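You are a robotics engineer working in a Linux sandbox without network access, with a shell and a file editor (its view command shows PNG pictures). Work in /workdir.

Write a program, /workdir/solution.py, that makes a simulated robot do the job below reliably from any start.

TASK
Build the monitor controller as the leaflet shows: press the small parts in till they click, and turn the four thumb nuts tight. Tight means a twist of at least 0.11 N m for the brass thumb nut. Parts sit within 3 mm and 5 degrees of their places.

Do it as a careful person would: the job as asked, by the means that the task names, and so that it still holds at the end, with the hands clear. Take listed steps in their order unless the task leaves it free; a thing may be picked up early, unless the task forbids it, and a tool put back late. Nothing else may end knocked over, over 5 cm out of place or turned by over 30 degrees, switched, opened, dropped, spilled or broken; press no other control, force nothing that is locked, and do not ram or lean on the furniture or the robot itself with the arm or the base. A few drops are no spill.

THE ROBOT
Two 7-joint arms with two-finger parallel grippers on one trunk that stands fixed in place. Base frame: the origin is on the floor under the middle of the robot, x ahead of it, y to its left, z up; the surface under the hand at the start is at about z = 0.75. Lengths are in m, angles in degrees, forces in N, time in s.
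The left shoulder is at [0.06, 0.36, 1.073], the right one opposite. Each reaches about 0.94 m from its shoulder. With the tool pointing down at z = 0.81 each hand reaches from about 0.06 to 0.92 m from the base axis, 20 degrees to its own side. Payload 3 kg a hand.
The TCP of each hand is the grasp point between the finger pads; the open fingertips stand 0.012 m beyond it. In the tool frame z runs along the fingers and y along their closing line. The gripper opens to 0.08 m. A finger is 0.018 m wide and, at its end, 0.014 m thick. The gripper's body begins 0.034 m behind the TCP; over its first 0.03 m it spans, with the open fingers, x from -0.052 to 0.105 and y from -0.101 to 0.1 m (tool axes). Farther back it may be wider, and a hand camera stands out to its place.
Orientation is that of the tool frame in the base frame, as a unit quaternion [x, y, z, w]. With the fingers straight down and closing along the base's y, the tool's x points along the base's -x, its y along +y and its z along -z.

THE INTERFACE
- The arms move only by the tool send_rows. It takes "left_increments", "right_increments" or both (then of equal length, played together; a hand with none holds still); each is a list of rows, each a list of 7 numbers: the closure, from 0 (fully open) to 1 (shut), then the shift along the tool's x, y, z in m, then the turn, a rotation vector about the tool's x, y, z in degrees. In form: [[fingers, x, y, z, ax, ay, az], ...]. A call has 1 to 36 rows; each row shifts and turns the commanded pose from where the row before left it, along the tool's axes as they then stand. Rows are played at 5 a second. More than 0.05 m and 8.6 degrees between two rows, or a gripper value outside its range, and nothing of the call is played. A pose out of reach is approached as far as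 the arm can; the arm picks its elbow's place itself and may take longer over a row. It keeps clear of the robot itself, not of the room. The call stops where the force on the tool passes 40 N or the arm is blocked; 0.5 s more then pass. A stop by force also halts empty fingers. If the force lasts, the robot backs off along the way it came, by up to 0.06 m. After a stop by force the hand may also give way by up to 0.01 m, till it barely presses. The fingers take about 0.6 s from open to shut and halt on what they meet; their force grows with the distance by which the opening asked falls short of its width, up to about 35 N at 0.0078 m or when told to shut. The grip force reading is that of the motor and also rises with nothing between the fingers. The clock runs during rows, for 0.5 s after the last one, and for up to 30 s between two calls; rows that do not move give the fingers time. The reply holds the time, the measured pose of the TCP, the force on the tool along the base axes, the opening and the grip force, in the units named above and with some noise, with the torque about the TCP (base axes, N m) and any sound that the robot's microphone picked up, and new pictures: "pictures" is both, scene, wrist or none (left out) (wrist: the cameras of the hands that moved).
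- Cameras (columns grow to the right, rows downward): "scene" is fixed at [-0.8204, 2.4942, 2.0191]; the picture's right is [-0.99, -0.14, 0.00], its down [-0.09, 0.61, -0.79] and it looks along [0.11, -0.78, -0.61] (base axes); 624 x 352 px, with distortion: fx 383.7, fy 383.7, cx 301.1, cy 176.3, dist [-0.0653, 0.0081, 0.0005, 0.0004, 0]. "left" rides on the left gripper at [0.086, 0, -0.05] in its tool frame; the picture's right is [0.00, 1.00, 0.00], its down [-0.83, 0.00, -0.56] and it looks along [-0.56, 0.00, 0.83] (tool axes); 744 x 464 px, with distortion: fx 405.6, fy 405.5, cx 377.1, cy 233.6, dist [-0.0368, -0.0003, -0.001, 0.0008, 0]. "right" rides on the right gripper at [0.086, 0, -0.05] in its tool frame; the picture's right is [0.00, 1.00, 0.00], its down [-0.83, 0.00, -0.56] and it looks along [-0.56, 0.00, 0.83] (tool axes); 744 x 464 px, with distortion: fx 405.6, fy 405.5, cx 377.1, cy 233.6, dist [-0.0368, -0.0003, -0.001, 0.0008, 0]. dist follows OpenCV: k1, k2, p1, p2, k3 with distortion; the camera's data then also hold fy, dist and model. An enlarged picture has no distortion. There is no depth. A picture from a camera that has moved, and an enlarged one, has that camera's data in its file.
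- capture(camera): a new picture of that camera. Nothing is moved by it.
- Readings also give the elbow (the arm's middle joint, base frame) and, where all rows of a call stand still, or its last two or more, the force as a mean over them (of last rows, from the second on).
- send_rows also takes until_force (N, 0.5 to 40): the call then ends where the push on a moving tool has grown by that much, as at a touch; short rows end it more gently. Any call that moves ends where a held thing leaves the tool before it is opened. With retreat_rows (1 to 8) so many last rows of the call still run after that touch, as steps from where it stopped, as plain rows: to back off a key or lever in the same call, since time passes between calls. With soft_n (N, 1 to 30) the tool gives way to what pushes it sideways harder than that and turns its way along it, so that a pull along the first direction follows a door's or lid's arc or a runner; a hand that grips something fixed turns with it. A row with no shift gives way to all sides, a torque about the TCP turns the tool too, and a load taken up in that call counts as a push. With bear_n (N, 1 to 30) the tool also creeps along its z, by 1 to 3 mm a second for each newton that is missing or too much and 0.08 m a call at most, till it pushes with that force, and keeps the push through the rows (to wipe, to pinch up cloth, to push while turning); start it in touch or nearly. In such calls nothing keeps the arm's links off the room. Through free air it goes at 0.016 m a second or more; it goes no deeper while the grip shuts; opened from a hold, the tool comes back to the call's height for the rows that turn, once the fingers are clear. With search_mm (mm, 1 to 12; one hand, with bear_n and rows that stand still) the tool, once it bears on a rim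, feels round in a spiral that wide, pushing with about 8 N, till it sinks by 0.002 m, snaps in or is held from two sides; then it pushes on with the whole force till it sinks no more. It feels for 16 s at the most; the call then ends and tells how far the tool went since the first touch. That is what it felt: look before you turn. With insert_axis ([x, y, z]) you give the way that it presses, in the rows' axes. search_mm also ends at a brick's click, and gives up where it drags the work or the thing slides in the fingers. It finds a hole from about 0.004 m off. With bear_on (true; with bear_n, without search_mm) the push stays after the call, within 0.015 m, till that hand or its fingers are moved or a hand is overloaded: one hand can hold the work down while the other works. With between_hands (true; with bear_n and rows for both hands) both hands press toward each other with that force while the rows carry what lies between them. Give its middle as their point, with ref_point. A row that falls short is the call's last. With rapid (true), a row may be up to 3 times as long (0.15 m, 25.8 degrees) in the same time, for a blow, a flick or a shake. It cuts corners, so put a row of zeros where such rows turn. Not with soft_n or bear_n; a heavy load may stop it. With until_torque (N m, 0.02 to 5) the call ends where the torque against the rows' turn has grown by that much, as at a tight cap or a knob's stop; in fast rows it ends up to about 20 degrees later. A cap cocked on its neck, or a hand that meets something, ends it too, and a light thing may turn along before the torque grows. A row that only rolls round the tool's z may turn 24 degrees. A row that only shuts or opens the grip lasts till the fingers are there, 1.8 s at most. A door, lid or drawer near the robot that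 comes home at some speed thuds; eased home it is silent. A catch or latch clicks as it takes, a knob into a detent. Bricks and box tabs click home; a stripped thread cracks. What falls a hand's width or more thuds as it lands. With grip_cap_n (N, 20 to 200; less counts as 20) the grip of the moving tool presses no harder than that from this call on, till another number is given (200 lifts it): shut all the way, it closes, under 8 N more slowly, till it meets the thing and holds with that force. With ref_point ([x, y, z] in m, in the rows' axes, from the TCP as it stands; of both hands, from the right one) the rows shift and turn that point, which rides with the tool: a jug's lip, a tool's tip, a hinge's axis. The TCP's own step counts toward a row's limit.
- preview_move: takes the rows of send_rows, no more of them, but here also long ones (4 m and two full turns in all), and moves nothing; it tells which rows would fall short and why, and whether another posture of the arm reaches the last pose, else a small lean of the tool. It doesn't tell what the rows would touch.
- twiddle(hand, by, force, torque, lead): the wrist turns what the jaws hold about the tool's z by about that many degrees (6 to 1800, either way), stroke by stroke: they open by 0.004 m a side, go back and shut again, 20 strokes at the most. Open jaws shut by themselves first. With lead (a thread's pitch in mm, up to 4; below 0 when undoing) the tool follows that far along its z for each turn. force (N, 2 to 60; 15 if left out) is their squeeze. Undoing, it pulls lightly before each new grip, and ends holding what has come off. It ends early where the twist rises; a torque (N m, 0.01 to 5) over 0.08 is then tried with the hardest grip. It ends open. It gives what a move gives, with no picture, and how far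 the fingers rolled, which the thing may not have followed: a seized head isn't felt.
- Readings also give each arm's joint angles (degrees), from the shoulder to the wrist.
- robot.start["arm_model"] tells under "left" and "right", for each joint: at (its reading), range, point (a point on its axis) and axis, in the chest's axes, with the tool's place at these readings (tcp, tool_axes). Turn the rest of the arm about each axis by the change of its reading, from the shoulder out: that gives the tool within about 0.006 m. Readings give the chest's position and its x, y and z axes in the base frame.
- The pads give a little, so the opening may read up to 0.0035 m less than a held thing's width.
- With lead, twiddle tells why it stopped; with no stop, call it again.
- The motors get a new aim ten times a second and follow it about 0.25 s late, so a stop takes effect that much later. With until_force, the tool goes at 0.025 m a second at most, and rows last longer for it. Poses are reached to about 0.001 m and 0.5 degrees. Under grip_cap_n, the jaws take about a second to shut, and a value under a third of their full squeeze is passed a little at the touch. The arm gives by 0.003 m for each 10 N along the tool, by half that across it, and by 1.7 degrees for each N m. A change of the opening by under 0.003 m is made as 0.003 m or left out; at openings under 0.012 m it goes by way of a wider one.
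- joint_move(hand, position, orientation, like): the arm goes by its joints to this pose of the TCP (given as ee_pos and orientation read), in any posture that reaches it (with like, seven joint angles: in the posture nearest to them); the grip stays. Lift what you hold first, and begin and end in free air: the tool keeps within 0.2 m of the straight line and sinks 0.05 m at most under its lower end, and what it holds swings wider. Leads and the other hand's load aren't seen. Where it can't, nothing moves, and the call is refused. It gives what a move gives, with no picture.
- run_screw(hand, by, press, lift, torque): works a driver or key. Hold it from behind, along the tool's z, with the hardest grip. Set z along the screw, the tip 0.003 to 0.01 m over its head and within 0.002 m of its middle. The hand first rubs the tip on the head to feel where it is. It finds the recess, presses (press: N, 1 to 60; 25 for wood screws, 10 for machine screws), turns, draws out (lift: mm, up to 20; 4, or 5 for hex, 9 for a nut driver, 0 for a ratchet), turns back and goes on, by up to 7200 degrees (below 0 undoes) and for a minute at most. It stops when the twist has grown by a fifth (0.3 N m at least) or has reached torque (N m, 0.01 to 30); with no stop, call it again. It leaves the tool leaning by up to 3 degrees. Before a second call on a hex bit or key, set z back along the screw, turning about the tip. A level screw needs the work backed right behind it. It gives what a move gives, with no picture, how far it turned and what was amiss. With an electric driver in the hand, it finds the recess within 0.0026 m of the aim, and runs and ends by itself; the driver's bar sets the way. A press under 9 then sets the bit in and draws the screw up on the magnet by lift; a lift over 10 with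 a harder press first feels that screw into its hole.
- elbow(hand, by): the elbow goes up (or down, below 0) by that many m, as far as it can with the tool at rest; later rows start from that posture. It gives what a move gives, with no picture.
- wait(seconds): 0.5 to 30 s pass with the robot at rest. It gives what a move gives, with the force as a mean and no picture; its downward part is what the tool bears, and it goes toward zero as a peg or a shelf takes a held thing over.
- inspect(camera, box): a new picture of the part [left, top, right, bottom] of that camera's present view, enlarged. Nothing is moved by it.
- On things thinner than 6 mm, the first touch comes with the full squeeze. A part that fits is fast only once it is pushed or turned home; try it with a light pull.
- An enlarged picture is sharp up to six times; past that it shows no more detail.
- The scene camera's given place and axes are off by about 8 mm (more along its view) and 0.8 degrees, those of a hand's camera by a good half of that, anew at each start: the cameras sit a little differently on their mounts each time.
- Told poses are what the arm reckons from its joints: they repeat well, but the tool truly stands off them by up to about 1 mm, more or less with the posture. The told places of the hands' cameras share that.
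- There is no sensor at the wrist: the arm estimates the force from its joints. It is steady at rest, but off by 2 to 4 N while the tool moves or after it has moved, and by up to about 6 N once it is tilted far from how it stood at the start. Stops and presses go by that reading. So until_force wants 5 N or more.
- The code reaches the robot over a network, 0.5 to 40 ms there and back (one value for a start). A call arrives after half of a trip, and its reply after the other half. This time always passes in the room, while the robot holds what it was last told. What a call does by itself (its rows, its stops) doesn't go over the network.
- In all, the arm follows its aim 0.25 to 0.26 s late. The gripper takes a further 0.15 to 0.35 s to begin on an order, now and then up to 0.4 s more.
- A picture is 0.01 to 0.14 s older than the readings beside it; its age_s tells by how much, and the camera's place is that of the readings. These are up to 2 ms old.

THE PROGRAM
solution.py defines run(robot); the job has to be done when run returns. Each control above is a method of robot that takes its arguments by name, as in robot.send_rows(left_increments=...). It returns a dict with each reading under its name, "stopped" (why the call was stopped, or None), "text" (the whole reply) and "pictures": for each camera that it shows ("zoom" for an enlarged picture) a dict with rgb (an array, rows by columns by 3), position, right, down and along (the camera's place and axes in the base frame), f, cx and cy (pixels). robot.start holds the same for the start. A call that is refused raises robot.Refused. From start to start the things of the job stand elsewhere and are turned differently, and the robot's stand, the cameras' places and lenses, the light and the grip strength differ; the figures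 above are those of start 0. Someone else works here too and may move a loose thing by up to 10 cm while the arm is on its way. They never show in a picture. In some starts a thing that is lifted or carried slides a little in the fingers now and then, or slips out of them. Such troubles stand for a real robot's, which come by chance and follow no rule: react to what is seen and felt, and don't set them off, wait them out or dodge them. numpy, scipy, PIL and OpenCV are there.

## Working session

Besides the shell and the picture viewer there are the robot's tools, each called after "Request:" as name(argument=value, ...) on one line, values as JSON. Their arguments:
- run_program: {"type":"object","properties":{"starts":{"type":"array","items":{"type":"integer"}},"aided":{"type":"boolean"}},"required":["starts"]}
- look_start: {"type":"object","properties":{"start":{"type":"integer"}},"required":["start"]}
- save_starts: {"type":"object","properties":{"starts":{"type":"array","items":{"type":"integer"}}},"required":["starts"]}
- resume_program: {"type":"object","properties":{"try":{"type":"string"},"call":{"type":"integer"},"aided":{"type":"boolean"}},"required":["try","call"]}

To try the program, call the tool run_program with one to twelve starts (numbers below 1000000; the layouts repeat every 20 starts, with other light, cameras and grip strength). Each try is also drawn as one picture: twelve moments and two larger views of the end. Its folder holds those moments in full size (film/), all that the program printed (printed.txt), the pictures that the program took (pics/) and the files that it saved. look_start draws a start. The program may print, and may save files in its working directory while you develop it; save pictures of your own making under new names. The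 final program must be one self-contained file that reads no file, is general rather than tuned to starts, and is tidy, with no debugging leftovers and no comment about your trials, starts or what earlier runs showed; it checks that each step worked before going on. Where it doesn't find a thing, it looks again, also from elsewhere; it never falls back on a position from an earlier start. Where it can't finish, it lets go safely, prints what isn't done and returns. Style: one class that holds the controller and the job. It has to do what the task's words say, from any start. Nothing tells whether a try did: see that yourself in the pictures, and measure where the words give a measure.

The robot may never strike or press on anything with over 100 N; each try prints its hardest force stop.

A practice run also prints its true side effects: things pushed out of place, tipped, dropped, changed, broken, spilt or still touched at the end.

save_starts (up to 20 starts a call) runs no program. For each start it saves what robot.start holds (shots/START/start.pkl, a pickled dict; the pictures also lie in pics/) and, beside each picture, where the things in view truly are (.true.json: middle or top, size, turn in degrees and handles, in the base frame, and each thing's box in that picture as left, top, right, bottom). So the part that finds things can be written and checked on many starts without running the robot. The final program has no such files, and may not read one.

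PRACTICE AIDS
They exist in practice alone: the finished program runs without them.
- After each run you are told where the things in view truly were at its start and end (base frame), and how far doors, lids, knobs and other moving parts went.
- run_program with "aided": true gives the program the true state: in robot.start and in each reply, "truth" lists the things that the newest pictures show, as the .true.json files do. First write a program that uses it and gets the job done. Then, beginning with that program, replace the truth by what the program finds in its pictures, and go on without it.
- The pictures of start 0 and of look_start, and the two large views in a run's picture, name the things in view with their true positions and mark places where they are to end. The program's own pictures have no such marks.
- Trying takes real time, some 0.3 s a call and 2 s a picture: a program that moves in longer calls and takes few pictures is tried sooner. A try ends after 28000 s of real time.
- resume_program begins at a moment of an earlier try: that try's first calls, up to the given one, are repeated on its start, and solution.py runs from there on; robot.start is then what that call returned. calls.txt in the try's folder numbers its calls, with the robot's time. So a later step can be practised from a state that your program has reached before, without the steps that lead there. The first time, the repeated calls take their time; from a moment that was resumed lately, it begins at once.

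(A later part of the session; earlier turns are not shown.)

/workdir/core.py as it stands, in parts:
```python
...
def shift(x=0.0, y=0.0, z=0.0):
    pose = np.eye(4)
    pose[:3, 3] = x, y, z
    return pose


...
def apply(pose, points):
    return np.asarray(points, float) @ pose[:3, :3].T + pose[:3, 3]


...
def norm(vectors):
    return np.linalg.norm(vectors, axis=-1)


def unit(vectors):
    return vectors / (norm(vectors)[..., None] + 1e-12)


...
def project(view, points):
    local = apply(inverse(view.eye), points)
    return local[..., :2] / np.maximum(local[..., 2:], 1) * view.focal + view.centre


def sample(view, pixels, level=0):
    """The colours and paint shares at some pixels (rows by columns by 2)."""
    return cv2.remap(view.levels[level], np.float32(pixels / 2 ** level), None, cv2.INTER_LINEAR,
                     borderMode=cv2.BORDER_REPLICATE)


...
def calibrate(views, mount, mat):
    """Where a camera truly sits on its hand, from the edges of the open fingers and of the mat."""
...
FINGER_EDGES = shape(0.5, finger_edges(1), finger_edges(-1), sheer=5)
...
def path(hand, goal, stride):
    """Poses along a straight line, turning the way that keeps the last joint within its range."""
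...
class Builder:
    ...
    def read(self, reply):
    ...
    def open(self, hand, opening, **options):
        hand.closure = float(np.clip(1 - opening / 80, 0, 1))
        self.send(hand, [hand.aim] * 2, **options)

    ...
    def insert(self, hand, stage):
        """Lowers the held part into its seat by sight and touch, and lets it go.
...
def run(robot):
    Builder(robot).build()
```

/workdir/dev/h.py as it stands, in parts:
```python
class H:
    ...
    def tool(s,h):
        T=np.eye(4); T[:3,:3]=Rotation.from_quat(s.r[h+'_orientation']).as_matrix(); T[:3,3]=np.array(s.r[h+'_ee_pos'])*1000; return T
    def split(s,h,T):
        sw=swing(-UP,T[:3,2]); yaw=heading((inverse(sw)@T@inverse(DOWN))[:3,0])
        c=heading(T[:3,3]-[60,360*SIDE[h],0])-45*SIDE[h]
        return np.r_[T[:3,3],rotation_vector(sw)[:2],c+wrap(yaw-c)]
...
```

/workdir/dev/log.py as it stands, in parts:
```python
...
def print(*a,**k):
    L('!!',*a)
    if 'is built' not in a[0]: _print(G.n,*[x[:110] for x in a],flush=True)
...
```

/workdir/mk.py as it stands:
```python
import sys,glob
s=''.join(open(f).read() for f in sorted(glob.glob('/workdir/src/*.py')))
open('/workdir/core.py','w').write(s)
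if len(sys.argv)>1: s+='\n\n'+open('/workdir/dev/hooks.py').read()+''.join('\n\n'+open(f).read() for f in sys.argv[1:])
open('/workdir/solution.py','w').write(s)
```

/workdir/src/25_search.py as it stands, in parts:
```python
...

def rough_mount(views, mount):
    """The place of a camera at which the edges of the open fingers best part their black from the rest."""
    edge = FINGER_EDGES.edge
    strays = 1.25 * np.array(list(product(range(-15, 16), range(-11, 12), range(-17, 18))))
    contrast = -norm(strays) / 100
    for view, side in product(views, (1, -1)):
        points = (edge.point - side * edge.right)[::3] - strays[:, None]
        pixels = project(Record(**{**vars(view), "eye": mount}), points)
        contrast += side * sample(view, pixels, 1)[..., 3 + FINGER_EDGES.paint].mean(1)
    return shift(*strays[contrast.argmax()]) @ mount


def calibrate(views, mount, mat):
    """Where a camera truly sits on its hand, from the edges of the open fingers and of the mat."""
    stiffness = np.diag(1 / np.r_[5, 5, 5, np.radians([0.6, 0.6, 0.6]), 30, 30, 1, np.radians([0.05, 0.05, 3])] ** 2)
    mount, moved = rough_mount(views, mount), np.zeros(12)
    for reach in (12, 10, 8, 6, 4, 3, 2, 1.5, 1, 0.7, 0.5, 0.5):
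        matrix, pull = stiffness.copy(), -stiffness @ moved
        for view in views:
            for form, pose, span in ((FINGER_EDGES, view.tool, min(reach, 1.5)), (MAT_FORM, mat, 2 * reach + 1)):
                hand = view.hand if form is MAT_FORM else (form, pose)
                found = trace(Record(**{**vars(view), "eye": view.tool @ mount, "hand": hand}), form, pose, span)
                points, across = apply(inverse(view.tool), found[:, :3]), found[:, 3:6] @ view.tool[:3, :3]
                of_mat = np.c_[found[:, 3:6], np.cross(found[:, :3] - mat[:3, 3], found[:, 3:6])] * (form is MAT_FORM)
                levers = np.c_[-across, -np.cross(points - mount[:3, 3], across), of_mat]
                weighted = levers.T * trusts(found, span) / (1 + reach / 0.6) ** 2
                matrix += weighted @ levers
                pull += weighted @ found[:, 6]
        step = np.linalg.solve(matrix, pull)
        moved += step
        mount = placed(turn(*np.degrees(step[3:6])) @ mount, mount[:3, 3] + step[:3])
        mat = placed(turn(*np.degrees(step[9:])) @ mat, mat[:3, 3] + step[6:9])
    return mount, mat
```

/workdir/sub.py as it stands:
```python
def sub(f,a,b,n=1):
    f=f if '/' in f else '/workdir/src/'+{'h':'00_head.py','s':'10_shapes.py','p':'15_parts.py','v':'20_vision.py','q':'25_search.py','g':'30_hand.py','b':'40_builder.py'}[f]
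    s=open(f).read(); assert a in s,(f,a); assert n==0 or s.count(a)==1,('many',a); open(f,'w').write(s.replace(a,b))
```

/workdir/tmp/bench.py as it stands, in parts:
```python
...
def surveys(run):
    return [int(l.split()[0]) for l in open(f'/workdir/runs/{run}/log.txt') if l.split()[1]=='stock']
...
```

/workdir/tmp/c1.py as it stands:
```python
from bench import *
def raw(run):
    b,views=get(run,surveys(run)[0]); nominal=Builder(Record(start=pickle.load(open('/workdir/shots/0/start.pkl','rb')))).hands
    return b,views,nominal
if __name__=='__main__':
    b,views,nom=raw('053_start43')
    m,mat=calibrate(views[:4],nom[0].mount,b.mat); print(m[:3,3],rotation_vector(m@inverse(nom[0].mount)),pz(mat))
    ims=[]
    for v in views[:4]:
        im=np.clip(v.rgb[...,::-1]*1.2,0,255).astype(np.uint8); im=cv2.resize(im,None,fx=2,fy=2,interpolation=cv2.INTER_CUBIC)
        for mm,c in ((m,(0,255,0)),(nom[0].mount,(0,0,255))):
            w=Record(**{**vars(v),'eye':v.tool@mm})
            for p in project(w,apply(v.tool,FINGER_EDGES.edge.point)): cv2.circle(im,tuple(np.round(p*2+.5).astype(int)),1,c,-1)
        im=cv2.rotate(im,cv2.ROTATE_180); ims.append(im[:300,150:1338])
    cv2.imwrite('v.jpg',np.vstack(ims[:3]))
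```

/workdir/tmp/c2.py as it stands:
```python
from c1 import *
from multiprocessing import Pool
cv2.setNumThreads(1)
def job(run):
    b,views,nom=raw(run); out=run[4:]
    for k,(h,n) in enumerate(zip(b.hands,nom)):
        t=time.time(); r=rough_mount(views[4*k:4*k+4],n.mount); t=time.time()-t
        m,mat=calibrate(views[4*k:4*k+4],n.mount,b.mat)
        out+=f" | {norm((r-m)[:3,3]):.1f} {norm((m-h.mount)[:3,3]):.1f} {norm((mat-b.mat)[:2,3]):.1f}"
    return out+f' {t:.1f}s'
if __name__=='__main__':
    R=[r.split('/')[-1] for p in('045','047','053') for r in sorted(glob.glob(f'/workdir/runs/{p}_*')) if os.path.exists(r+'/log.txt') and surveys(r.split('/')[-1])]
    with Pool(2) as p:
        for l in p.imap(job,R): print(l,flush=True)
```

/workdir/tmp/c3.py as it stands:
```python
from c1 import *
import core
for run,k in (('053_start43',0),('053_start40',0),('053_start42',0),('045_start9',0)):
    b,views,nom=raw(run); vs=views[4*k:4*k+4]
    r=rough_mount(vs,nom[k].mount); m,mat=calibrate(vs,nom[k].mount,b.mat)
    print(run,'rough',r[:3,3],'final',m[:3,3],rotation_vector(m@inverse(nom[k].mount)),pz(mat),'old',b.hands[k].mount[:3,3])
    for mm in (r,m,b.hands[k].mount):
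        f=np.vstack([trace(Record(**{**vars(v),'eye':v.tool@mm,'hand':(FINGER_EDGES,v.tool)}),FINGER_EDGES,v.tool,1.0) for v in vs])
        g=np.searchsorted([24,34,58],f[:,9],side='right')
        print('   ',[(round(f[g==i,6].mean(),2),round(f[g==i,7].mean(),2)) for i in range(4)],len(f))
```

```bash
cd /workdir && python3 - <<'E'
s=open('src/25_search.py').read()
a=s.index('def rough_mount'); b=s.index('def calibrate')
s=s[:a]+'''def rough_mount(views, mount):
    """The place of a camera at which the edges of the open fingers best part dark from light."""
    edge = FINGER_EDGES.edge
    strays = np.array(list(product(range(-16, 17), range(-11, 12), range(-19, 20))))
    contrast = -norm(strays) / 100
    for view in views:
        view = Record(**{**vars(view), "eye": mount})
        dark, light = (sample(view, project(view, (edge.point + side * edge.right)[::3] - strays[:, None]), 1)[..., -2]
                       for side in (-0.8, 0.8))
        contrast += np.clip(dark - light, 0, 2).mean(1)
    return shift(*strays[contrast.argmax()]) @ mount


'''+s[b:]
s=s.replace("min(reach, 1.5))","min(reach, 2))")
open('src/25_search.py','w').write(s)
E
python3 mk.py >/dev/null; cd tmp; python3 c3.py 2>&1 | sed -e 's/np.float64//g';  python3 c2.py 2>&1 | sed -e 's/  */ /g' | paste - - -
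```

```text
053_start43 rough [ 86.5   -2.33 -51.93] final [ 86.64  -2.63 -52.45] [ 0.35  0.18 -0.25] (643.7,91.8,756.5 y1.0 t0.0) old [ 92.92   1.61 -52.44]
    [((-0.05), (0.3)), ((-0.38), (0.4)), ((-0.3), (0.49)), ((0.28), (0.66))] 272
    [((0.01), (0.3)), ((-0.01), (0.4)), ((-0.0), (0.52)), ((-0.06), (0.66))] 272
    [((-0.16), (0.03)), ((-0.24), (0.29)), ((-0.13), (0.36)), ((-0.0), (0.01))] 272
053_start40 rough [ 76.5   -3.33 -35.93] final [ 76.88  -3.69 -36.16] [ 0.13  0.06 -0.31] (551.6,-10.4,756.1 y-0.0 t0.0) old [ 76.82  -3.51 -36.3 ]
    [((-0.35), (0.94)), ((-0.33), (0.84)), ((-0.16), (0.96)), ((0.03), (0.96))] 260
    [((0.01), (0.94)), ((0.02), (0.85)), ((0.01), (0.96)), ((-0.04), (0.93))] 260
    [((0.01), (0.94)), ((0.04), (0.86)), ((0.01), (0.96)), ((-0.07), (0.97))] 260
053_start42 rough [ 79.5   -0.33 -47.93] final [ 80.    -0.99 -47.76] [ 0.12 -0.19 -0.64] (650.1,-5.3,756.4 y0.1 t0.0) old [ 80.01  -0.86 -47.75]
    [((-0.54), (0.78)), ((-0.52), (0.81)), ((0.16), (0.94)), ((0.2), (0.88))] 272
    [((0.01), (0.76)), ((0.01), (0.79)), ((0.0), (0.94)), ((-0.04), (0.85))] 272
    [((0.01), (0.76)), ((-0.01), (0.79)), ((0.01), (0.94)), ((-0.02), (0.87))] 272
045_start9 rough [ 83.5   -3.33 -49.93] final [ 83.51  -3.43 -50.08] [-0.5   0.03  0.33] (700.2,-5.6,756.9 y0.2 t0.0) old [ 83.54  -3.57 -50.03]
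    [((0.23), (0.77)), ((0.51), (0.75)), ((-0.23), (0.95)), ((-0.14), (0.88))] 272
    [((0.0), (0.83)), ((-0.06), (0.71)), ((0.0), (0.94)), ((0.23), (0.87))] 272
    [((0.01), (0.83)), ((-0.03), (0.75)), ((0.0), (0.94)), ((0.19), (0.89))] 272
start0 | 0.3 0.1 0.8 | 1.3 0.2 0.4 0.5s	start1 | 1.1 0.1 1.3 | 0.5 0.2 0.2 0.5s	start2 | 0.7 0.2 0.6 | 0.6 0.1 0.4 0.5s
start3 | 0.6 0.1 0.8 | 0.5 0.1 0.6 0.5s	start4 | 0.6 0.4 0.8 | 1.4 0.1 1.2 0.4s	start5 | 1.1 0.1 1.8 | 0.9 0.1 0.6 0.4s
start6 | 0.4 0.2 1.2 | 0.6 0.1 1.3 0.4s	start8 | 0.4 0.6 2.0 | 1.6 0.2 0.2 0.4s	start9 | 0.2 0.1 1.6 | 0.6 0.4 1.4 0.4s
start11 | 1.2 0.1 1.5 | 1.1 0.2 1.4 0.4s	start12 | 0.3 0.3 0.5 | 0.9 0.2 0.4 0.3s	start17 | 0.6 0.1 1.2 | 0.8 0.2 0.8 0.4s
start18 | 0.8 0.2 0.8 | 1.2 0.3 0.8 0.3s	start19 | 0.9 0.3 0.2 | 1.0 0.4 0.7 0.3s	start24 | 0.9 0.1 2.2 | 0.6 0.4 0.9 0.3s
start40 | 0.6 0.2 0.4 | 1.1 0.2 0.3 0.4s	start41 | 0.7 0.4 0.6 | 0.5 0.2 0.3 0.4s	start42 | 0.8 0.1 1.5 | 0.9 0.1 0.9 0.4s
start43 | 0.6 7.6 0.9 | 0.6 0.2 0.6 0.4s	start51 | 0.7 0.2 1.2 | 0.7 0.3 1.3 0.3s	start53 | 1.0 0.3 2.2 | 0.8 0.4 1.6 0.3s
start54 | 0.4 0.2 0.3 | 0.8 0.2 0.7 0.4s	start55 | 0.3 0.1 0.9 | 0.4 0.4 0.5 0.3s	start56 | 1.0 0.2 0.6 | 0.5 5.3 4.3 0.4s
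start59 | 0.2 0.1 0.6 | 0.9 0.2 0.9 0.4s		
```

```bash
cd /workdir/tmp && sed -i "s/for run,k in (.*):/for run,k in (('053_start56',1),):/" c3.py && python3 c3.py | sed -e 's/np.float64//g'; cat > c4.py <<'E'
from c1 import *
b,views,nom=raw('053_start56'); vs=views[4:]
m,mat=calibrate(vs,nom[1].mount,b.mat); ims=[]
for v in vs[:3]:
    im=np.clip(v.rgb[...,::-1]*1.2,0,255).astype(np.uint8); im=cv2.resize(im,None,fx=2,fy=2,interpolation=cv2.INTER_CUBIC)
    for mm,c in ((m,(0,255,0)),(b.hands[1].mount,(0,0,255))):
        w=Record(**{**vars(v),'eye':v.tool@mm})
        for p in project(w,apply(v.tool,FINGER_EDGES.edge.point)): cv2.circle(im,tuple(np.round(p*2+.5).astype(int)),1,c,-1)
    im=cv2.rotate(im,cv2.ROTATE_180); ims.append(im[:260,150:1338])
cv2.imwrite('v.jpg',np.vstack(ims[:2]))
E
python3 c4.py
```

```text
053_start56 rough [ 85.3    0.57 -47.8 ] final [ 85.53   0.68 -48.28] [-0.17  0.05  0.07] (702.9,92.1,755.9 y-0.0 t0.0) old [ 88.79   3.13 -51.64]
    [((-0.09), (0.36)), ((0.32), (0.76)), ((-0.04), (0.89)), ((-0.01), (0.94))] 272
    [((0.08), (0.36)), ((0.01), (0.81)), ((0.0), (0.9)), ((-0.04), (0.93))] 272
    [((-0.01), (0.93)), ((0.05), (0.96)), ((-0.0), (0.94)), ((-0.03), (0.93))] 272
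```

View /workdir/tmp/v.jpg

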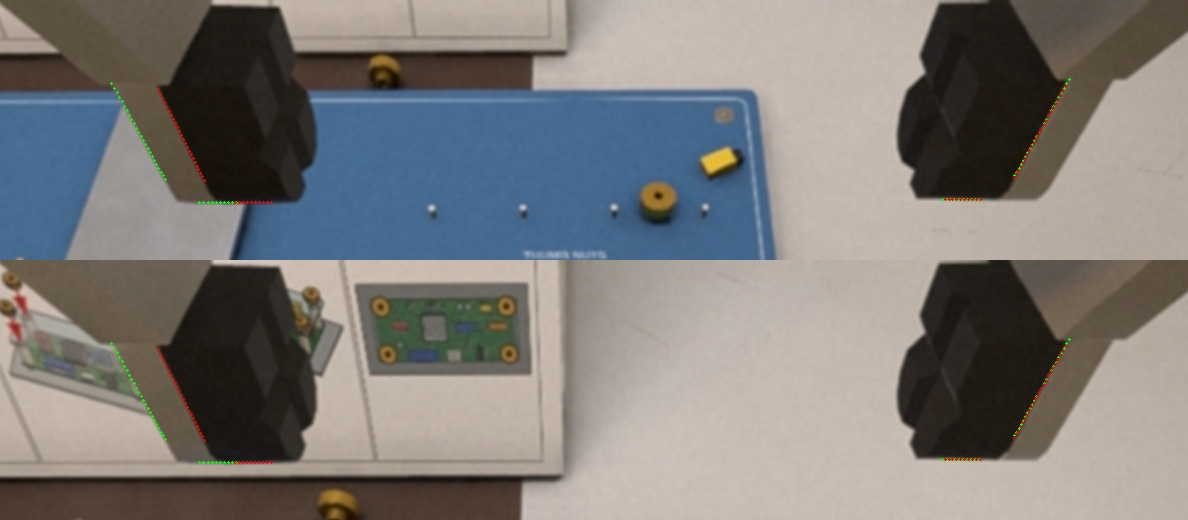

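```bash
cd /workdir && python3 - <<'E'
import sys; sys.path.insert(0,'/workdir')
from sub import sub
sub('q',"contrast += np.clip(dark - light, 0, 2).mean(1)","contrast += (np.clip(dark - light, 0, 3) + dark / 2).mean(1)")
E
python3 mk.py >/dev/null; cd tmp; cat > c5.py <<'E'
from c1 import *
from multiprocessing import Pool
cv2.setNumThreads(1)
def job(run):
    b,views,nom=raw(run); out=run[9:]
    for k,(h,n) in enumerate(zip(b.hands,nom)):
        vs=views[4*k:4*k+4]; edge=FINGER_EDGES.edge
        strays = np.array(list(product(range(-16, 17), range(-11, 12), range(-19, 20)))); D=[]
        for view in vs:
            view = Record(**{**vars(view), "eye": n.mount})
            D.append([sample(view, project(view, (edge.point + side * edge.right)[::3] - strays[:, None]), 1)[..., -2] for side in (-0.8, 0.8)])
        D=np.array(D); true=h.mount[:3,3]-n.mount[:3,3]
        if run=='053_start43' and k==0: true=np.array([86.64,-2.63,-52.45])-n.mount[:3,3]
        near=norm(strays-true)<2.2; far=norm(strays-true)>4; out+=' |'
        for cl,w in ((3,.5),(3,1),(2,.5),(5,0),(5,.5)):
            c=(np.clip(D[:,0]-D[:,1],0,cl)+w*D[:,0]).mean((0,2)); out+=' %.1f'%(c[near].max()-c[far].max())
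    return out
if __name__=='__main__':
    R=[r.split('/')[-1] for p in('045','047','053') for r in sorted(glob.glob(f'/workdir/runs/{p}_*')) if os.path.exists(r+'/log.txt') and surveys(r.split('/')[-1])]
    with Pool(2) as p:
        for l in p.imap(job,R): print(l,flush=True)
E
python3 c5.py | paste - -
```

```text
0 | 0.4 0.4 0.3 0.5 0.4 | 0.2 0.2 0.2 0.6 0.3	1 | 0.3 0.3 0.2 0.3 0.4 | 0.1 0.4 0.2 0.4 0.2
2 | 0.4 0.1 0.3 0.5 0.5 | 0.1 0.1 0.1 0.5 0.1	3 | 0.3 0.2 0.3 0.6 0.4 | 0.3 0.3 0.3 0.4 0.5
4 | 0.0 0.2 0.1 0.3 0.1 | 0.4 0.3 0.3 0.5 0.2	5 | 0.3 0.4 0.3 0.8 0.3 | 0.3 0.4 0.3 0.4 0.4
6 | 0.1 0.3 0.1 0.3 0.1 | 0.5 0.5 0.5 0.4 0.4	8 | 0.2 0.3 0.2 0.5 0.1 | -0.1 0.0 -0.0 0.2 -0.1
9 | 0.1 0.2 0.1 0.4 0.2 | 0.4 0.4 0.3 0.4 0.2	11 | 0.2 0.2 0.2 0.2 0.1 | 0.5 0.4 0.4 0.4 0.5
12 | 0.3 0.2 0.2 0.7 0.4 | 0.3 0.4 0.3 0.3 0.3	17 | 0.1 0.0 0.0 0.3 -0.0 | 0.3 0.3 0.2 0.3 0.3
18 | 0.2 0.1 0.2 0.3 0.1 | -0.0 0.2 0.1 0.2 -0.1	19 | 0.4 0.3 0.4 0.5 0.6 | 0.4 0.2 0.4 0.4 0.3
24 | 0.3 0.3 0.2 0.8 0.5 | 0.2 0.1 0.2 0.5 0.2	40 | 0.3 0.3 0.3 0.2 0.4 | 0.4 0.3 0.3 0.4 0.2
41 | -0.1 0.0 -0.1 0.3 -0.0 | 0.5 0.4 0.4 0.5 0.6	42 | -0.0 0.1 0.1 -0.1 -0.0 | 0.5 0.2 0.4 0.6 0.5
43 | 0.5 0.6 0.5 0.5 0.6 | 0.6 0.3 0.4 0.5 0.6	51 | 0.1 0.1 0.1 -0.0 0.1 | 0.5 0.5 0.5 0.6 0.4
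53 | 0.4 0.3 0.3 0.4 0.4 | 0.3 0.1 0.3 0.4 0.3	54 | 0.4 0.1 0.3 0.8 0.5 | 0.3 0.0 0.2 0.6 0.2
55 | 0.3 0.2 0.2 0.3 0.3 | 0.1 0.2 0.2 0.6 0.0	56 | 0.3 0.2 0.2 0.3 0.3 | -0.1 -0.3 -0.0 0.1 -0.1
59 | -0.0 0.0 0.0 0.3 0.2 | 0.4 0.4 0.4 0.2 0.3	
```

```bash
cd /workdir/tmp; cat > c5.py <<'E'
from c1 import *
from multiprocessing import Pool
cv2.setNumThreads(1)
def job(run):
    b,views,nom=raw(run); out=[]
    for k,(h,n) in enumerate(zip(b.hands,nom)):
        vs=views[4*k:4*k+4]; edge=FINGER_EDGES.edge
        strays = np.array(list(product(range(-16, 17), range(-11, 12), range(-19, 20)))); D=[]
        across=unit(np.cross(n.mount[:3,3]-edge.point,edge.along)); across*=np.sign((across*(edge.left+edge.right)).sum(1,keepdims=True))
        for view in vs:
            view = Record(**{**vars(view), "eye": n.mount})
            D.append([sample(view, project(view, (edge.point + side * across)[::3] - strays[:, None]), 1)[..., [-2,3+FINGER_EDGES.paint]] for side in (-0.9, 0.9)])
        D=np.array(D); true=h.mount[:3,3]-n.mount[:3,3]
        if run=='053_start43' and k==0: true=np.array([86.64,-2.63,-52.45])-n.mount[:3,3]
        near=norm(strays-true)<2.5; far=norm(strays-true)>4.5
        d=D[:,0,...,0]-D[:,1,...,0]; p=D[:,0,...,1]-D[:,1,...,1]; di=D[:,0,...,0]
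        for c in (np.clip(d,0,5),np.clip(d,0,3)+di/2,np.clip(d,0,3)+di,np.clip(d,0,2)+di,np.clip(d,0,2)*(0.6+1.4*np.clip(p,0,1)),np.clip(d,0,2)+np.clip(d,0,2)*di/2):
            c=c.mean((0,2)); out.append(c[near].max()-c[far].max())
    return np.reshape(out,(2,-1))
if __name__=='__main__':
    R=[r.split('/')[-1] for p in('045','047','053') for r in sorted(glob.glob(f'/workdir/runs/{p}_*')) if os.path.exists(r+'/log.txt') and surveys(r.split('/')[-1])]
    with Pool(2) as p: A=np.vstack(p.map(job,R))
    print(np.sort(A,axis=0)[:5]); print(np.median(A,axis=0))
E
python3 c5.py
```

```text
[[0.74 0.92 0.92 0.54 0.31 1.31]
 [0.93 0.96 0.92 0.61 0.7  1.56]
 [1.02 0.96 0.93 0.62 0.8  1.66]
 [1.03 0.96 0.94 0.62 0.83 1.75]
 [1.04 0.99 0.94 0.63 0.85 1.79]]
[1.42 1.05 1.05 0.7  1.16 2.08]
```

```bash
cd /workdir && python3 - <<'E'
s=open('src/25_search.py').read()
a=s.index('def rough_mount'); b=s.index('def calibrate')
s=s[:a]+'''def rough_mount(views, mount):
    """The place of a camera at which the edges of the open fingers best part dark from light."""
    edge = FINGER_EDGES.edge
    across = unit(np.cross(mount[:3, 3] - edge.point, edge.along))
    across *= np.sign((across * (edge.left + edge.right)).sum(1, keepdims=True))
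    strays = np.array(list(product(range(-16, 17), range(-11, 12), range(-19, 20))))
    sides = [project(Record(**{**vars(views[0]), "eye": mount}), (edge.point + step * across)[::3] - strays[:, None])
             for step in (-0.9, 0.9)]
    inside, outside = (np.array([sample(view, pixels, 1)[..., -2] for view in views]) for pixels in sides)
    contrast = np.clip(inside - outside, 0, 3) + inside / 2
    return shift(*strays[contrast.mean((0, 2)).argmax()]) @ mount


'''+s[b:]
open('src/25_search.py','w').write(s)
E
python3 mk.py >/dev/null; cd tmp; python3 c2.py 2>&1 | sed -e 's/  */ /g' -e 's/ 0..s$//' | paste - - - -; cd ../runs; F='s/moved \[[^]]*\] \[[^]]*\]//'; grep -v ' stock ' 053_start40/log.txt | awk '($1>=553&&$1<=610)' | sed -e "$F" | cut -c1-150;  grep -v ' stock ' 053_start51/log.txt | awk '($1>=420&&$1<=640)' | sed -e "$F" | cut -c1-150 | grep -v -e sight_ -e 'insert' -e ' in (' ; grep -h 'sight_work base' 045_start8/log.txt | head -3; grep -h -B3 'has moved' 053_start59/log.txt | cut -c1-150
```

```text
start0 | 1.2 0.1 0.8 | 1.1 0.2 0.4	start1 | 1.0 0.1 1.3 | 0.5 0.2 0.2	start2 | 0.7 0.2 0.6 | 1.3 0.1 0.4	start3 | 1.0 0.1 0.8 | 1.1 0.1 0.6
start4 | 1.1 0.4 0.7 | 1.5 0.1 1.2	start5 | 1.6 0.1 1.8 | 1.2 0.1 0.6	start6 | 1.4 0.2 1.2 | 0.9 0.1 1.3	start8 | 0.4 0.6 2.0 | 2.0 0.2 0.2
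start9 | 1.3 0.2 1.6 | 1.0 0.4 1.4	start11 | 1.0 0.1 1.5 | 1.1 0.2 1.4	start12 | 0.3 0.3 0.5 | 0.9 0.2 0.4	start17 | 0.6 0.1 1.2 | 1.3 0.2 0.8
start18 | 1.7 0.2 0.9 | 1.1 0.3 0.8	start19 | 1.1 0.3 0.2 | 1.6 0.4 0.7	start24 | 1.4 0.1 2.2 | 0.6 0.4 0.9	start40 | 0.8 0.2 0.4 | 1.1 0.2 0.3
start41 | 1.3 0.4 0.6 | 0.6 0.2 0.3	start42 | 0.8 0.1 1.5 | 1.7 0.1 0.9	start43 | 0.6 7.6 0.9 | 0.6 0.2 0.6	start51 | 0.6 0.2 1.2 | 1.4 0.3 1.3
start53 | 1.4 0.3 2.2 | 0.5 0.4 1.6	start54 | 1.6 0.2 0.3 | 1.4 0.2 0.7	start55 | 0.9 0.1 0.9 | 1.1 0.4 0.5	start56 | 1.5 0.2 0.6 | 1.1 0.1 0.9
start59 | 1.2 0.1 0.6 | 0.9 0.2 0.9			
 553 sight_work base 0.29 (549.7,-9.8,756.9 y89.7 t0.2)  truth[1.2, -0.1, 0.1] y-90.0 t0
 556 sight_load cover 0.47 (550.1,-9.0,820.3 y-90.4 t0.4)  truth[0.9, 1.1, 1.2] y-90.0 t1
 557 sight_work base 0.26 (549.8,-9.7,756.9 y89.7 t0.2)  truth[1.1, -0.2, 0.1] y-90.0 t0
 557 sight_work base 0.26 (549.8,-9.7,756.9 y89.7 t0.2)  truth[1.1, -0.2, 0.1] y-90.0 t0
 559 feel insert free left [-0.2, -0.1, 1.0] F [2.2, -2.4, 2.9] h -1.0
 560   in (549,-8,812 y-90 lean1) False
 564 sight_work base 0.26 (550.2,-10.1,756.9 y89.8 t0.2)  truth[0.7, 0.1, 0.1] y-90.0 t0
 564 sight_work base 0.27 (550.2,-10.2,756.9 y89.7 t0.2)  truth[0.7, 0.2, 0.1] y-90.0 t0
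 565 confirm cover 0.41 (549.7,-10.1,799.3 y89.4 t0.8)  truth[0.3, 1.1, 2.2] y-90.0 t0
 565 !! Trouble with the cover: the cover isn't home
 597 ===== cover 11 sim 771.1 real 909
 607 study cover 0.45 (550.1,-10.0,801.1 y90.1 t1.4)  truth[-0.1, 1.1, 0.4] y-90.0 t0
 426 confirm spacer 0.74 (595.3,128.8,774.1 y-100.1 t0.4)  truth[-0.3, 0.1, -0.1] y-119.0 t0
 426 ===== spacer 8 sim 584.6 real 722
 433 study spacer 0.34 (418.1,218.5,747.2 y0.1 t90.0)  truth[176.8, -75.5, 40.8] y-119.0 t0
 433 !! Trouble with the spacer: the spacer isn't where it was seen
 460 ===== spacer 8 sim 624.1 real 784
 468 study spacer 0.38 (787.1,-99.5,746.2 y-26.0 t58.3)  truth[-30.1, 176.3, 17.5] y-70.0 t0
 468 take spacer right (773,-112,774 y41 lean28) cost 13.6 touch 23 room 3.1
 472 take spacer 0.21 (786.9,-99.4,755.0 y-49.2 t58.3)  truth[-29.9, 176.2, 8.7] y-70.0 t0
 472 !! Trouble with the spacer: the spacer has moved
 501 ===== spacer 8 sim 697.9 real 939
 510 study spacer 0.72 (698.6,378.4,757.1 y0.0 t0.2)  truth[-0.5, -0.3, -0.1] y150.0 t0
 510 take spacer left (698,378,784 y-40 lean0) cost 4.5 touch 14 room 7.7
 515 take spacer 0.67 (698.9,378.2,756.8 y-70.0 t0.2)  truth[-0.9, -0.2, 0.2] y150.0 t0
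 518   held 11.3 of 12.1 miss [-0.6, 0.0, 0.3]
 538 confirm spacer 0.65 (638.5,120.6,773.6 y-100.3 t0.2)  truth[-0.5, 0.3, 0.4] y75.0 t0
 538 ===== spacer 9 sim 772.0 real 997
 547 study spacer 0.3 (408.2,250.7,749.8 y6.2 t0.0)  truth[186.8, -121.7, 24.2] y-119.0 t0
 547 !! Trouble with the spacer: the spacer isn't where it was seen
 575 ===== spacer 9 sim 815.0 real 1082
 585 study spacer 0.5 (397.2,138.8,751.6 y90.0 t77.0)  truth[184.1, -9.8, 33.2] y-119.0 t0
 585 take spacer left (421,139,767 y0 lean47) cost 13.1 touch 23 room 4.3
 590 take spacer 0.39 (397.1,138.7,755.8 y90.0 t77.0)  truth[184.3, -9.7, 29.0] y-119.0 t0
 593 !! Trouble with the spacer: the fingers shut to 0.7 mm on the spacer
 621 ===== spacer 9 sim 902.5 real 1247
 632 study spacer 0.67 (748.4,69.0,757.2 y-9.3 t0.2)  truth[-0.3, -0.0, -0.2] y-70.0 t0
 632 take spacer left (748,69,784 y-30 lean0) cost 5.1 touch 14 room 8
 636 take spacer 0.62 (748.6,68.7,756.8 y-104.9 t0.2)  truth[-0.6, 0.3, 0.2] y-70.0 t0
 639   held 11.5 of 12.1 miss [-0.1, 0.0, -0.6]
  40 sight_work base 0.67 (566.3,-61.6,757.3 y91.7 t0.7) moved [0.0, 0.5, 0.3] [-0.0, -0.0, 0.0] truth[-1.1, 0.3, 1.7] y92.0 t1
  64 sight_work base 0.66 (565.1,-61.7,757.3 y91.7 t0.7) moved [-1.2, -0.1, -0.0] [-0.0, 0.0, -0.0] truth[0.1, 0.4, 1.7] y92.0 t1
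 101 sight_work base 0.41 (700.2,-250.3,750.0 y90.0 t0.0) moved [0.5, -0.2, -0.0] [0.0, -0.0, 0.0] truth[-135.2, 189.3, 9.0] y92.0 t1
 770 study nut 0.73 (679.4,-283.6,757.2 y-14.3 t0.8) moved [-0.0, 0.0, 0.1] [0.4, -0.3, -0.1] truth[-0.4, -0.3, 0.0] y140.0 t0
 770 take nut right (679,-284,774 y47 lean1) cost 2.9 touch 24 room 6.8
 774 take nut 0.03 (679.4,-283.6,756.9 y-43.0 t0.8) moved [0.0, -0.0, -0.0] [0.0, 0.0, 0.0] truth[32.6, 54.7, 0.4] y140.0 t0
 774 !! Trouble with the nut: the nut has moved
```

```bash
cd /workdir/runs && python3 -c "
import cv2,numpy as np,glob
a=[cv2.imread(f) for f in [glob.glob('053_start42/o004*sight_work_base.jpg')[0],glob.glob('045_start8/o004*sight_work_base.jpg')[0]]]
cv2.imwrite('/workdir/tmp/v.jpg',np.vstack(a))"
```

```text
(no output)
```

View /workdir/tmp/v.jpg

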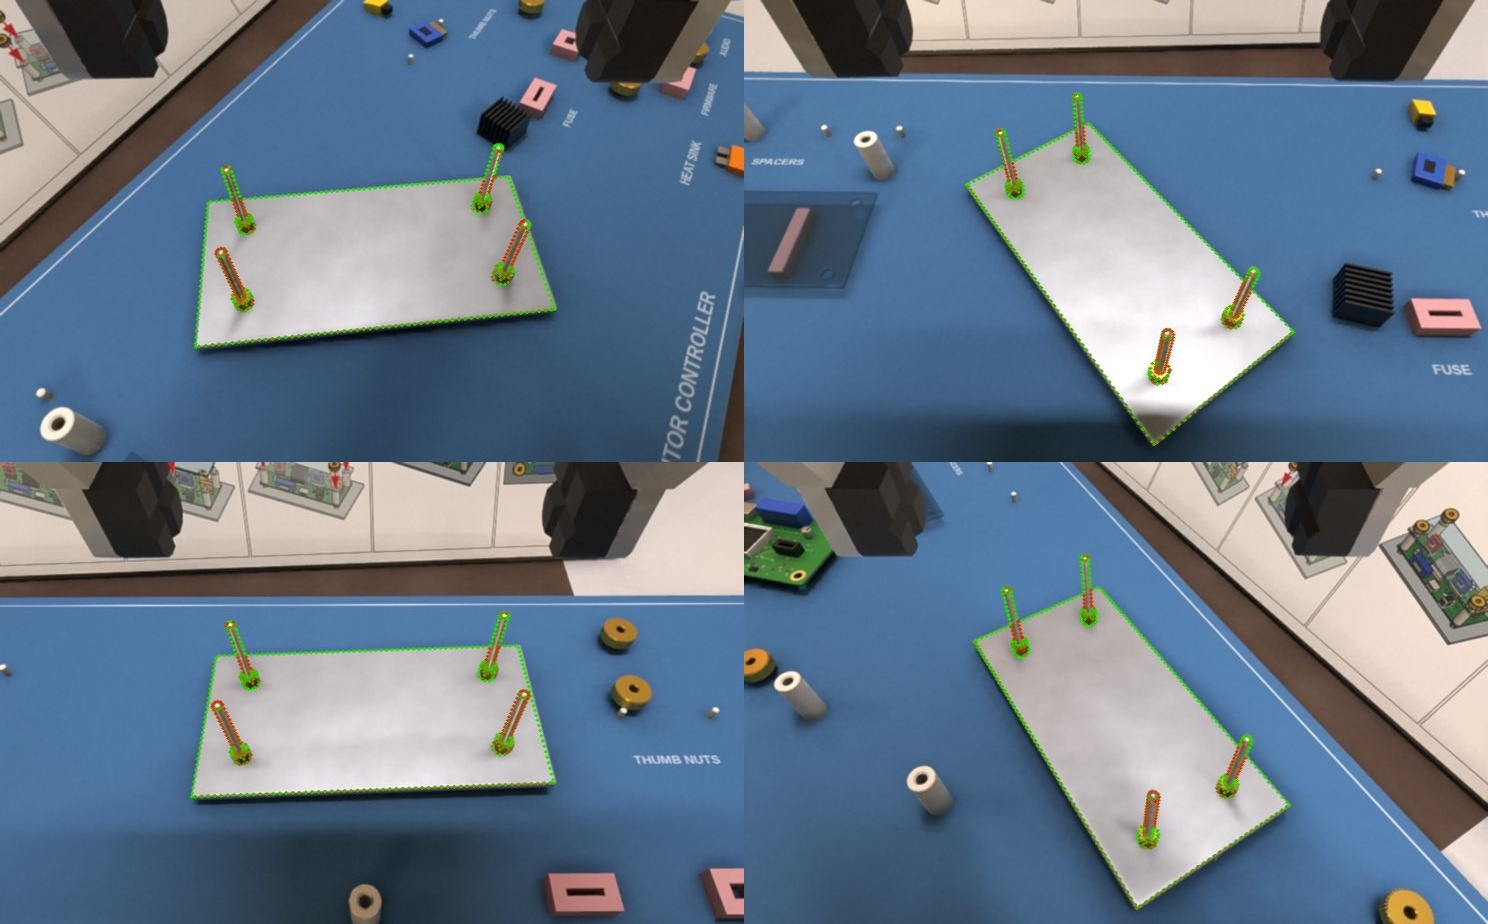

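```bash
cd /workdir && wc -l src/*.py && cat src/00_head.py src/15_parts.py
```

```text
   82 src/00_head.py
  113 src/10_shapes.py
   91 src/15_parts.py
  121 src/20_vision.py
  251 src/25_search.py
  172 src/30_hand.py
  735 src/40_builder.py
 1565 total
"""Builds the monitor controller with two arms and their hand cameras.

Lengths are in mm, angles in degrees, forces in N. A pose is a 4 x 4 matrix, in the robot's
base frame unless its name says otherwise.
"""
import re
from functools import cache
from itertools import combinations, permutations, product, zip_longest
from types import SimpleNamespace as Record

import cv2
import numpy as np
from scipy.spatial import KDTree
from scipy.spatial.transform import Rotation


def shift(x=0.0, y=0.0, z=0.0):
    pose = np.eye(4)
    pose[:3, 3] = x, y, z
    return pose


def turn(x=0.0, y=0.0, z=0.0):
    """The pose of a rotation vector."""
    pose = np.eye(4)
    pose[:3, :3] = cv2.Rodrigues(np.radians([x, y, z], dtype=float))[0]
    return pose


def inverse(pose):
    back = np.eye(4)
    back[:3, :3] = pose[:3, :3].T
    back[:3, 3] = -pose[:3, :3].T @ pose[:3, 3]
    return back


def apply(pose, points):
    return np.asarray(points, float) @ pose[:3, :3].T + pose[:3, 3]


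def placed(pose, point):
    """The same orientation at another point."""
    return shift(*(np.asarray(point) - pose[:3, 3])) @ pose


def rotation_vector(pose):
    return Rotation.from_matrix(pose[:3, :3]).as_rotvec(degrees=True)


def norm(vectors):
    return np.linalg.norm(vectors, axis=-1)


def unit(vectors):
    return vectors / (norm(vectors)[..., None] + 1e-12)


def heading(vector):
    return np.degrees(np.arctan2(vector[1], vector[0]))


def wrap(angle, period=360):
    return (angle + period / 2) % period - period / 2


def between(a, b):
    """The angle between two directions."""
    return np.degrees(np.arccos(np.clip(unit(np.asarray(a, float)) @ unit(np.asarray(b, float)), -1, 1)))


def swing(a, b):
    """The shortest turn that takes direction a to direction b."""
    return turn(*(unit(np.cross(a, b)) * between(a, b)))


UP = np.array([0.0, 0.0, 1.0])
DOWN = turn(y=180)
TABLE = 750.0
MAT = TABLE + 7.0
TIP = 11.7


# The kit. A part's z points up as it is built in; a small part's origin is the middle of its underside.

STUDS = list(product((-63, 63), (-22, 22)))
BOARD_TOP = 16.6
EITHER_WAY = [np.eye(4), turn(z=180)]
CUBE_WAYS = np.array([turn(*way) for way in Rotation.create_group("O").as_rotvec(degrees=True)])
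ANY_WAY = [turn(z=angle) for angle in range(0, 360, 15)]


def module_shape(paint, width):
    return shape(1, block(paint, (width - 0.2, 5.9), (5.7, 21.6)), block("brass", (width - 4.9, 2.4), (0, 5.7)),
                 block("black", (0.61 * width - 3, 0.2), (11.6, 17.8), (0, -3.1)))


def bore(diameter, z, at=(0, 0), paint="dark"):
    return rod(paint, diameter, (z, z + 0.03), at, sides=12)


FORMS = {
    "base": shape(
        3, block("white", (168.6, 83), (7.3, 7.8)), block("black", (130, 44), (0, 7.3)),
        *[rod("brass", 9, (7.8, 15), at, sides=6) for at in STUDS],
        *[rod("white", 4, (15, 54), at, sides=10) for at in STUDS]),
    "board": shape(
        2.5, block("green", (139.7, 57.7), (-1.6, 0)), block("white", (26.5, 26.5), (0, 5), (-12, 3)),
        block("black", (21.5, 21.5), (5, 5.03), (-12, 3), smooth=True),
        block("black", (15.9, 7.2), (0, 7), (-46, 4)), block("white", (21, 7.4), (0, 7), (20, 3)),
        block("orange", (19.4, 6.6), (0, 7), (54, 4)), block("green", (10.9, 8.9), (0, 7), (42.5, 20.5)),
        block("blue", (30.7, 10.7), (0, 12.4), (-26, -23.5)), block("white", (14.2, 10.5), (0, 6), (6, -23.5)),
        block("black", (8.6, 12.6), (0, 10.8), (34, -22.5)),
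        *[bore(9.6, 0, at, "brass") for at in STUDS], *[bore(5.1, 0.03, at) for at in STUDS]),
    "heat sink": shape(
        1.5, block("black", (21.8, 21.8), (0, 2.7), smooth=True),
        *[block(paint, (1.08, 21.8), z, ((k - 3.5) * 2.96, 0), smooth=True)
          for k in range(8) for paint, z in (("black", (2.7, 16.7)), ("light", (16.7, 16.73)))]),
    "red module": module_shape("red", 16),
    "blue module": module_shape("blue", 21),
    "fuse": shape(1, block("orange", (18.9, 4.9), (6.3, 16.7)), block("orange", (19.5, 5.8), (16.7, 18.7)),
                  *[block("white", (5.3, 1.2), (0, 6.3), (x, 0)) for x in (-4.6, 4.6)]),
    "jumper": shape(1, block("yellow", (10, 8.4), (5.7, 21.8), top_size=(11, 6.2)),
                    block("black", (6.9, 4.8), (0, 5.7))),
    "spacer": shape(2, rod("white", 12.1, (0.3, 27.7)), bore(5, 27.3), bore(5, 0.7), sheer=0.8),
    "cover": shape(2.5, block("dark", (146, 58), (0, 3), smooth=True),
                   *[bore(5.3, 1.5, at, "mat") for at in STUDS], sheer=2),
    "nut": shape(2, rod("brass", 18.5, (5.5, 11.3)), rod("brass", 9, (0.2, 5.5)), bore(4.6, 11.3), bore(4.4, 0.5),
                 sheer=0.8),
}
ROUND = ("spacer", "nut")
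LARGE = ("base", "board", "cover")
TWINS = {
    "base": EITHER_WAY, "board": [np.eye(4)], "heat sink": EITHER_WAY, "red module": [np.eye(4)],
    "blue module": [np.eye(4)], "fuse": EITHER_WAY, "jumper": EITHER_WAY, "nut": ANY_WAY,
    "spacer": ANY_WAY + [way @ shift(z=28) @ turn(x=180) for way in ANY_WAY],
    "cover": EITHER_WAY + [way @ shift(z=3) @ turn(x=180) for way in EITHER_WAY],
}
HEAT_SINK_HULL = shape(1.5, block("black", (21.8, 21.8), (0, 16.7), smooth=True))
BASE_FOOT = shape(10, block("white", (168.6, 83), (-7, 7.8)))
MAT_FORM = shape(10, block("mat", (320, 640), (-7, 0)))
LEAFLET_FORM = shape(10, block("white", (3, 420), (0, 297), smooth=True))
LEAFLET_ON_MAT = shift(190, 0, -7) @ turn(y=27)
MAT_FITTINGS = [  # bars, holders and pins, in the frame of the mat
    shape(3, *[block("pink", (40, 8), (0, 8), at) for at in product((17.5, -86), (180, 250))]),
    shape(3, block("pink", (16, 30), (0, 8), (-21, -145)), block("pink", (20, 22), (0, 8), (-21, -210)),
          block("pink", (17, 26), (0, 8), (-96, -210)), block("pink", (17, 31), (0, 8), (-96, -275))),
    shape(2, *[rod("white", 3, (0, 8), (98.5, y), sides=6) for y in (144, 190, 236, 282)]),
    shape(2, *[rod("white", 3, (0, 5), (69, y), sides=6) for y in (-140, -188, -236, -284)]),
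]
USUAL_UP = {"red module": (0, -1, 0), "blue module": (0, -1, 0), "fuse": (0, 1, 0), "jumper": (0, 1, 0)}


def stage(name, at, depth, clicks=False):
    """A part's seat in the frame of the base, and how far above it the part meets its guide."""
    return Record(name=name, seat=shift(*at), depth=depth, clicks=clicks)


STAGES = [
    stage("board", (0, 0, BOARD_TOP), 39),
    stage("heat sink", (-12, 3, BOARD_TOP + 2), 3.7, clicks=True),
    stage("blue module", (20, 3, BOARD_TOP + 1.4), 5.6, clicks=True),
    stage("red module", (-46, 4, BOARD_TOP + 1.4), 5.6, clicks=True),
    stage("fuse", (54, 4, BOARD_TOP + 0.7), 6.3, clicks=True),
    stage("jumper", (42.5, 20.5, BOARD_TOP + 1.3), 5.7, clicks=True),
    *[stage("spacer", (*stud, BOARD_TOP), 37.4) for stud in STUDS],
    stage("cover", (0, 0, BOARD_TOP + 28), 9.4),
    *[stage("nut", (*stud, BOARD_TOP + 31), 6.4) for stud in STUDS],
]
TRIES = [(0, 0), (0, 0), (0.8, 0), (-0.8, 0), (0, 0.7), (0, -0.7), (1.6, 0), (-1.6, 0)]
PITCH = 0.7
TWIST = 0.22
```

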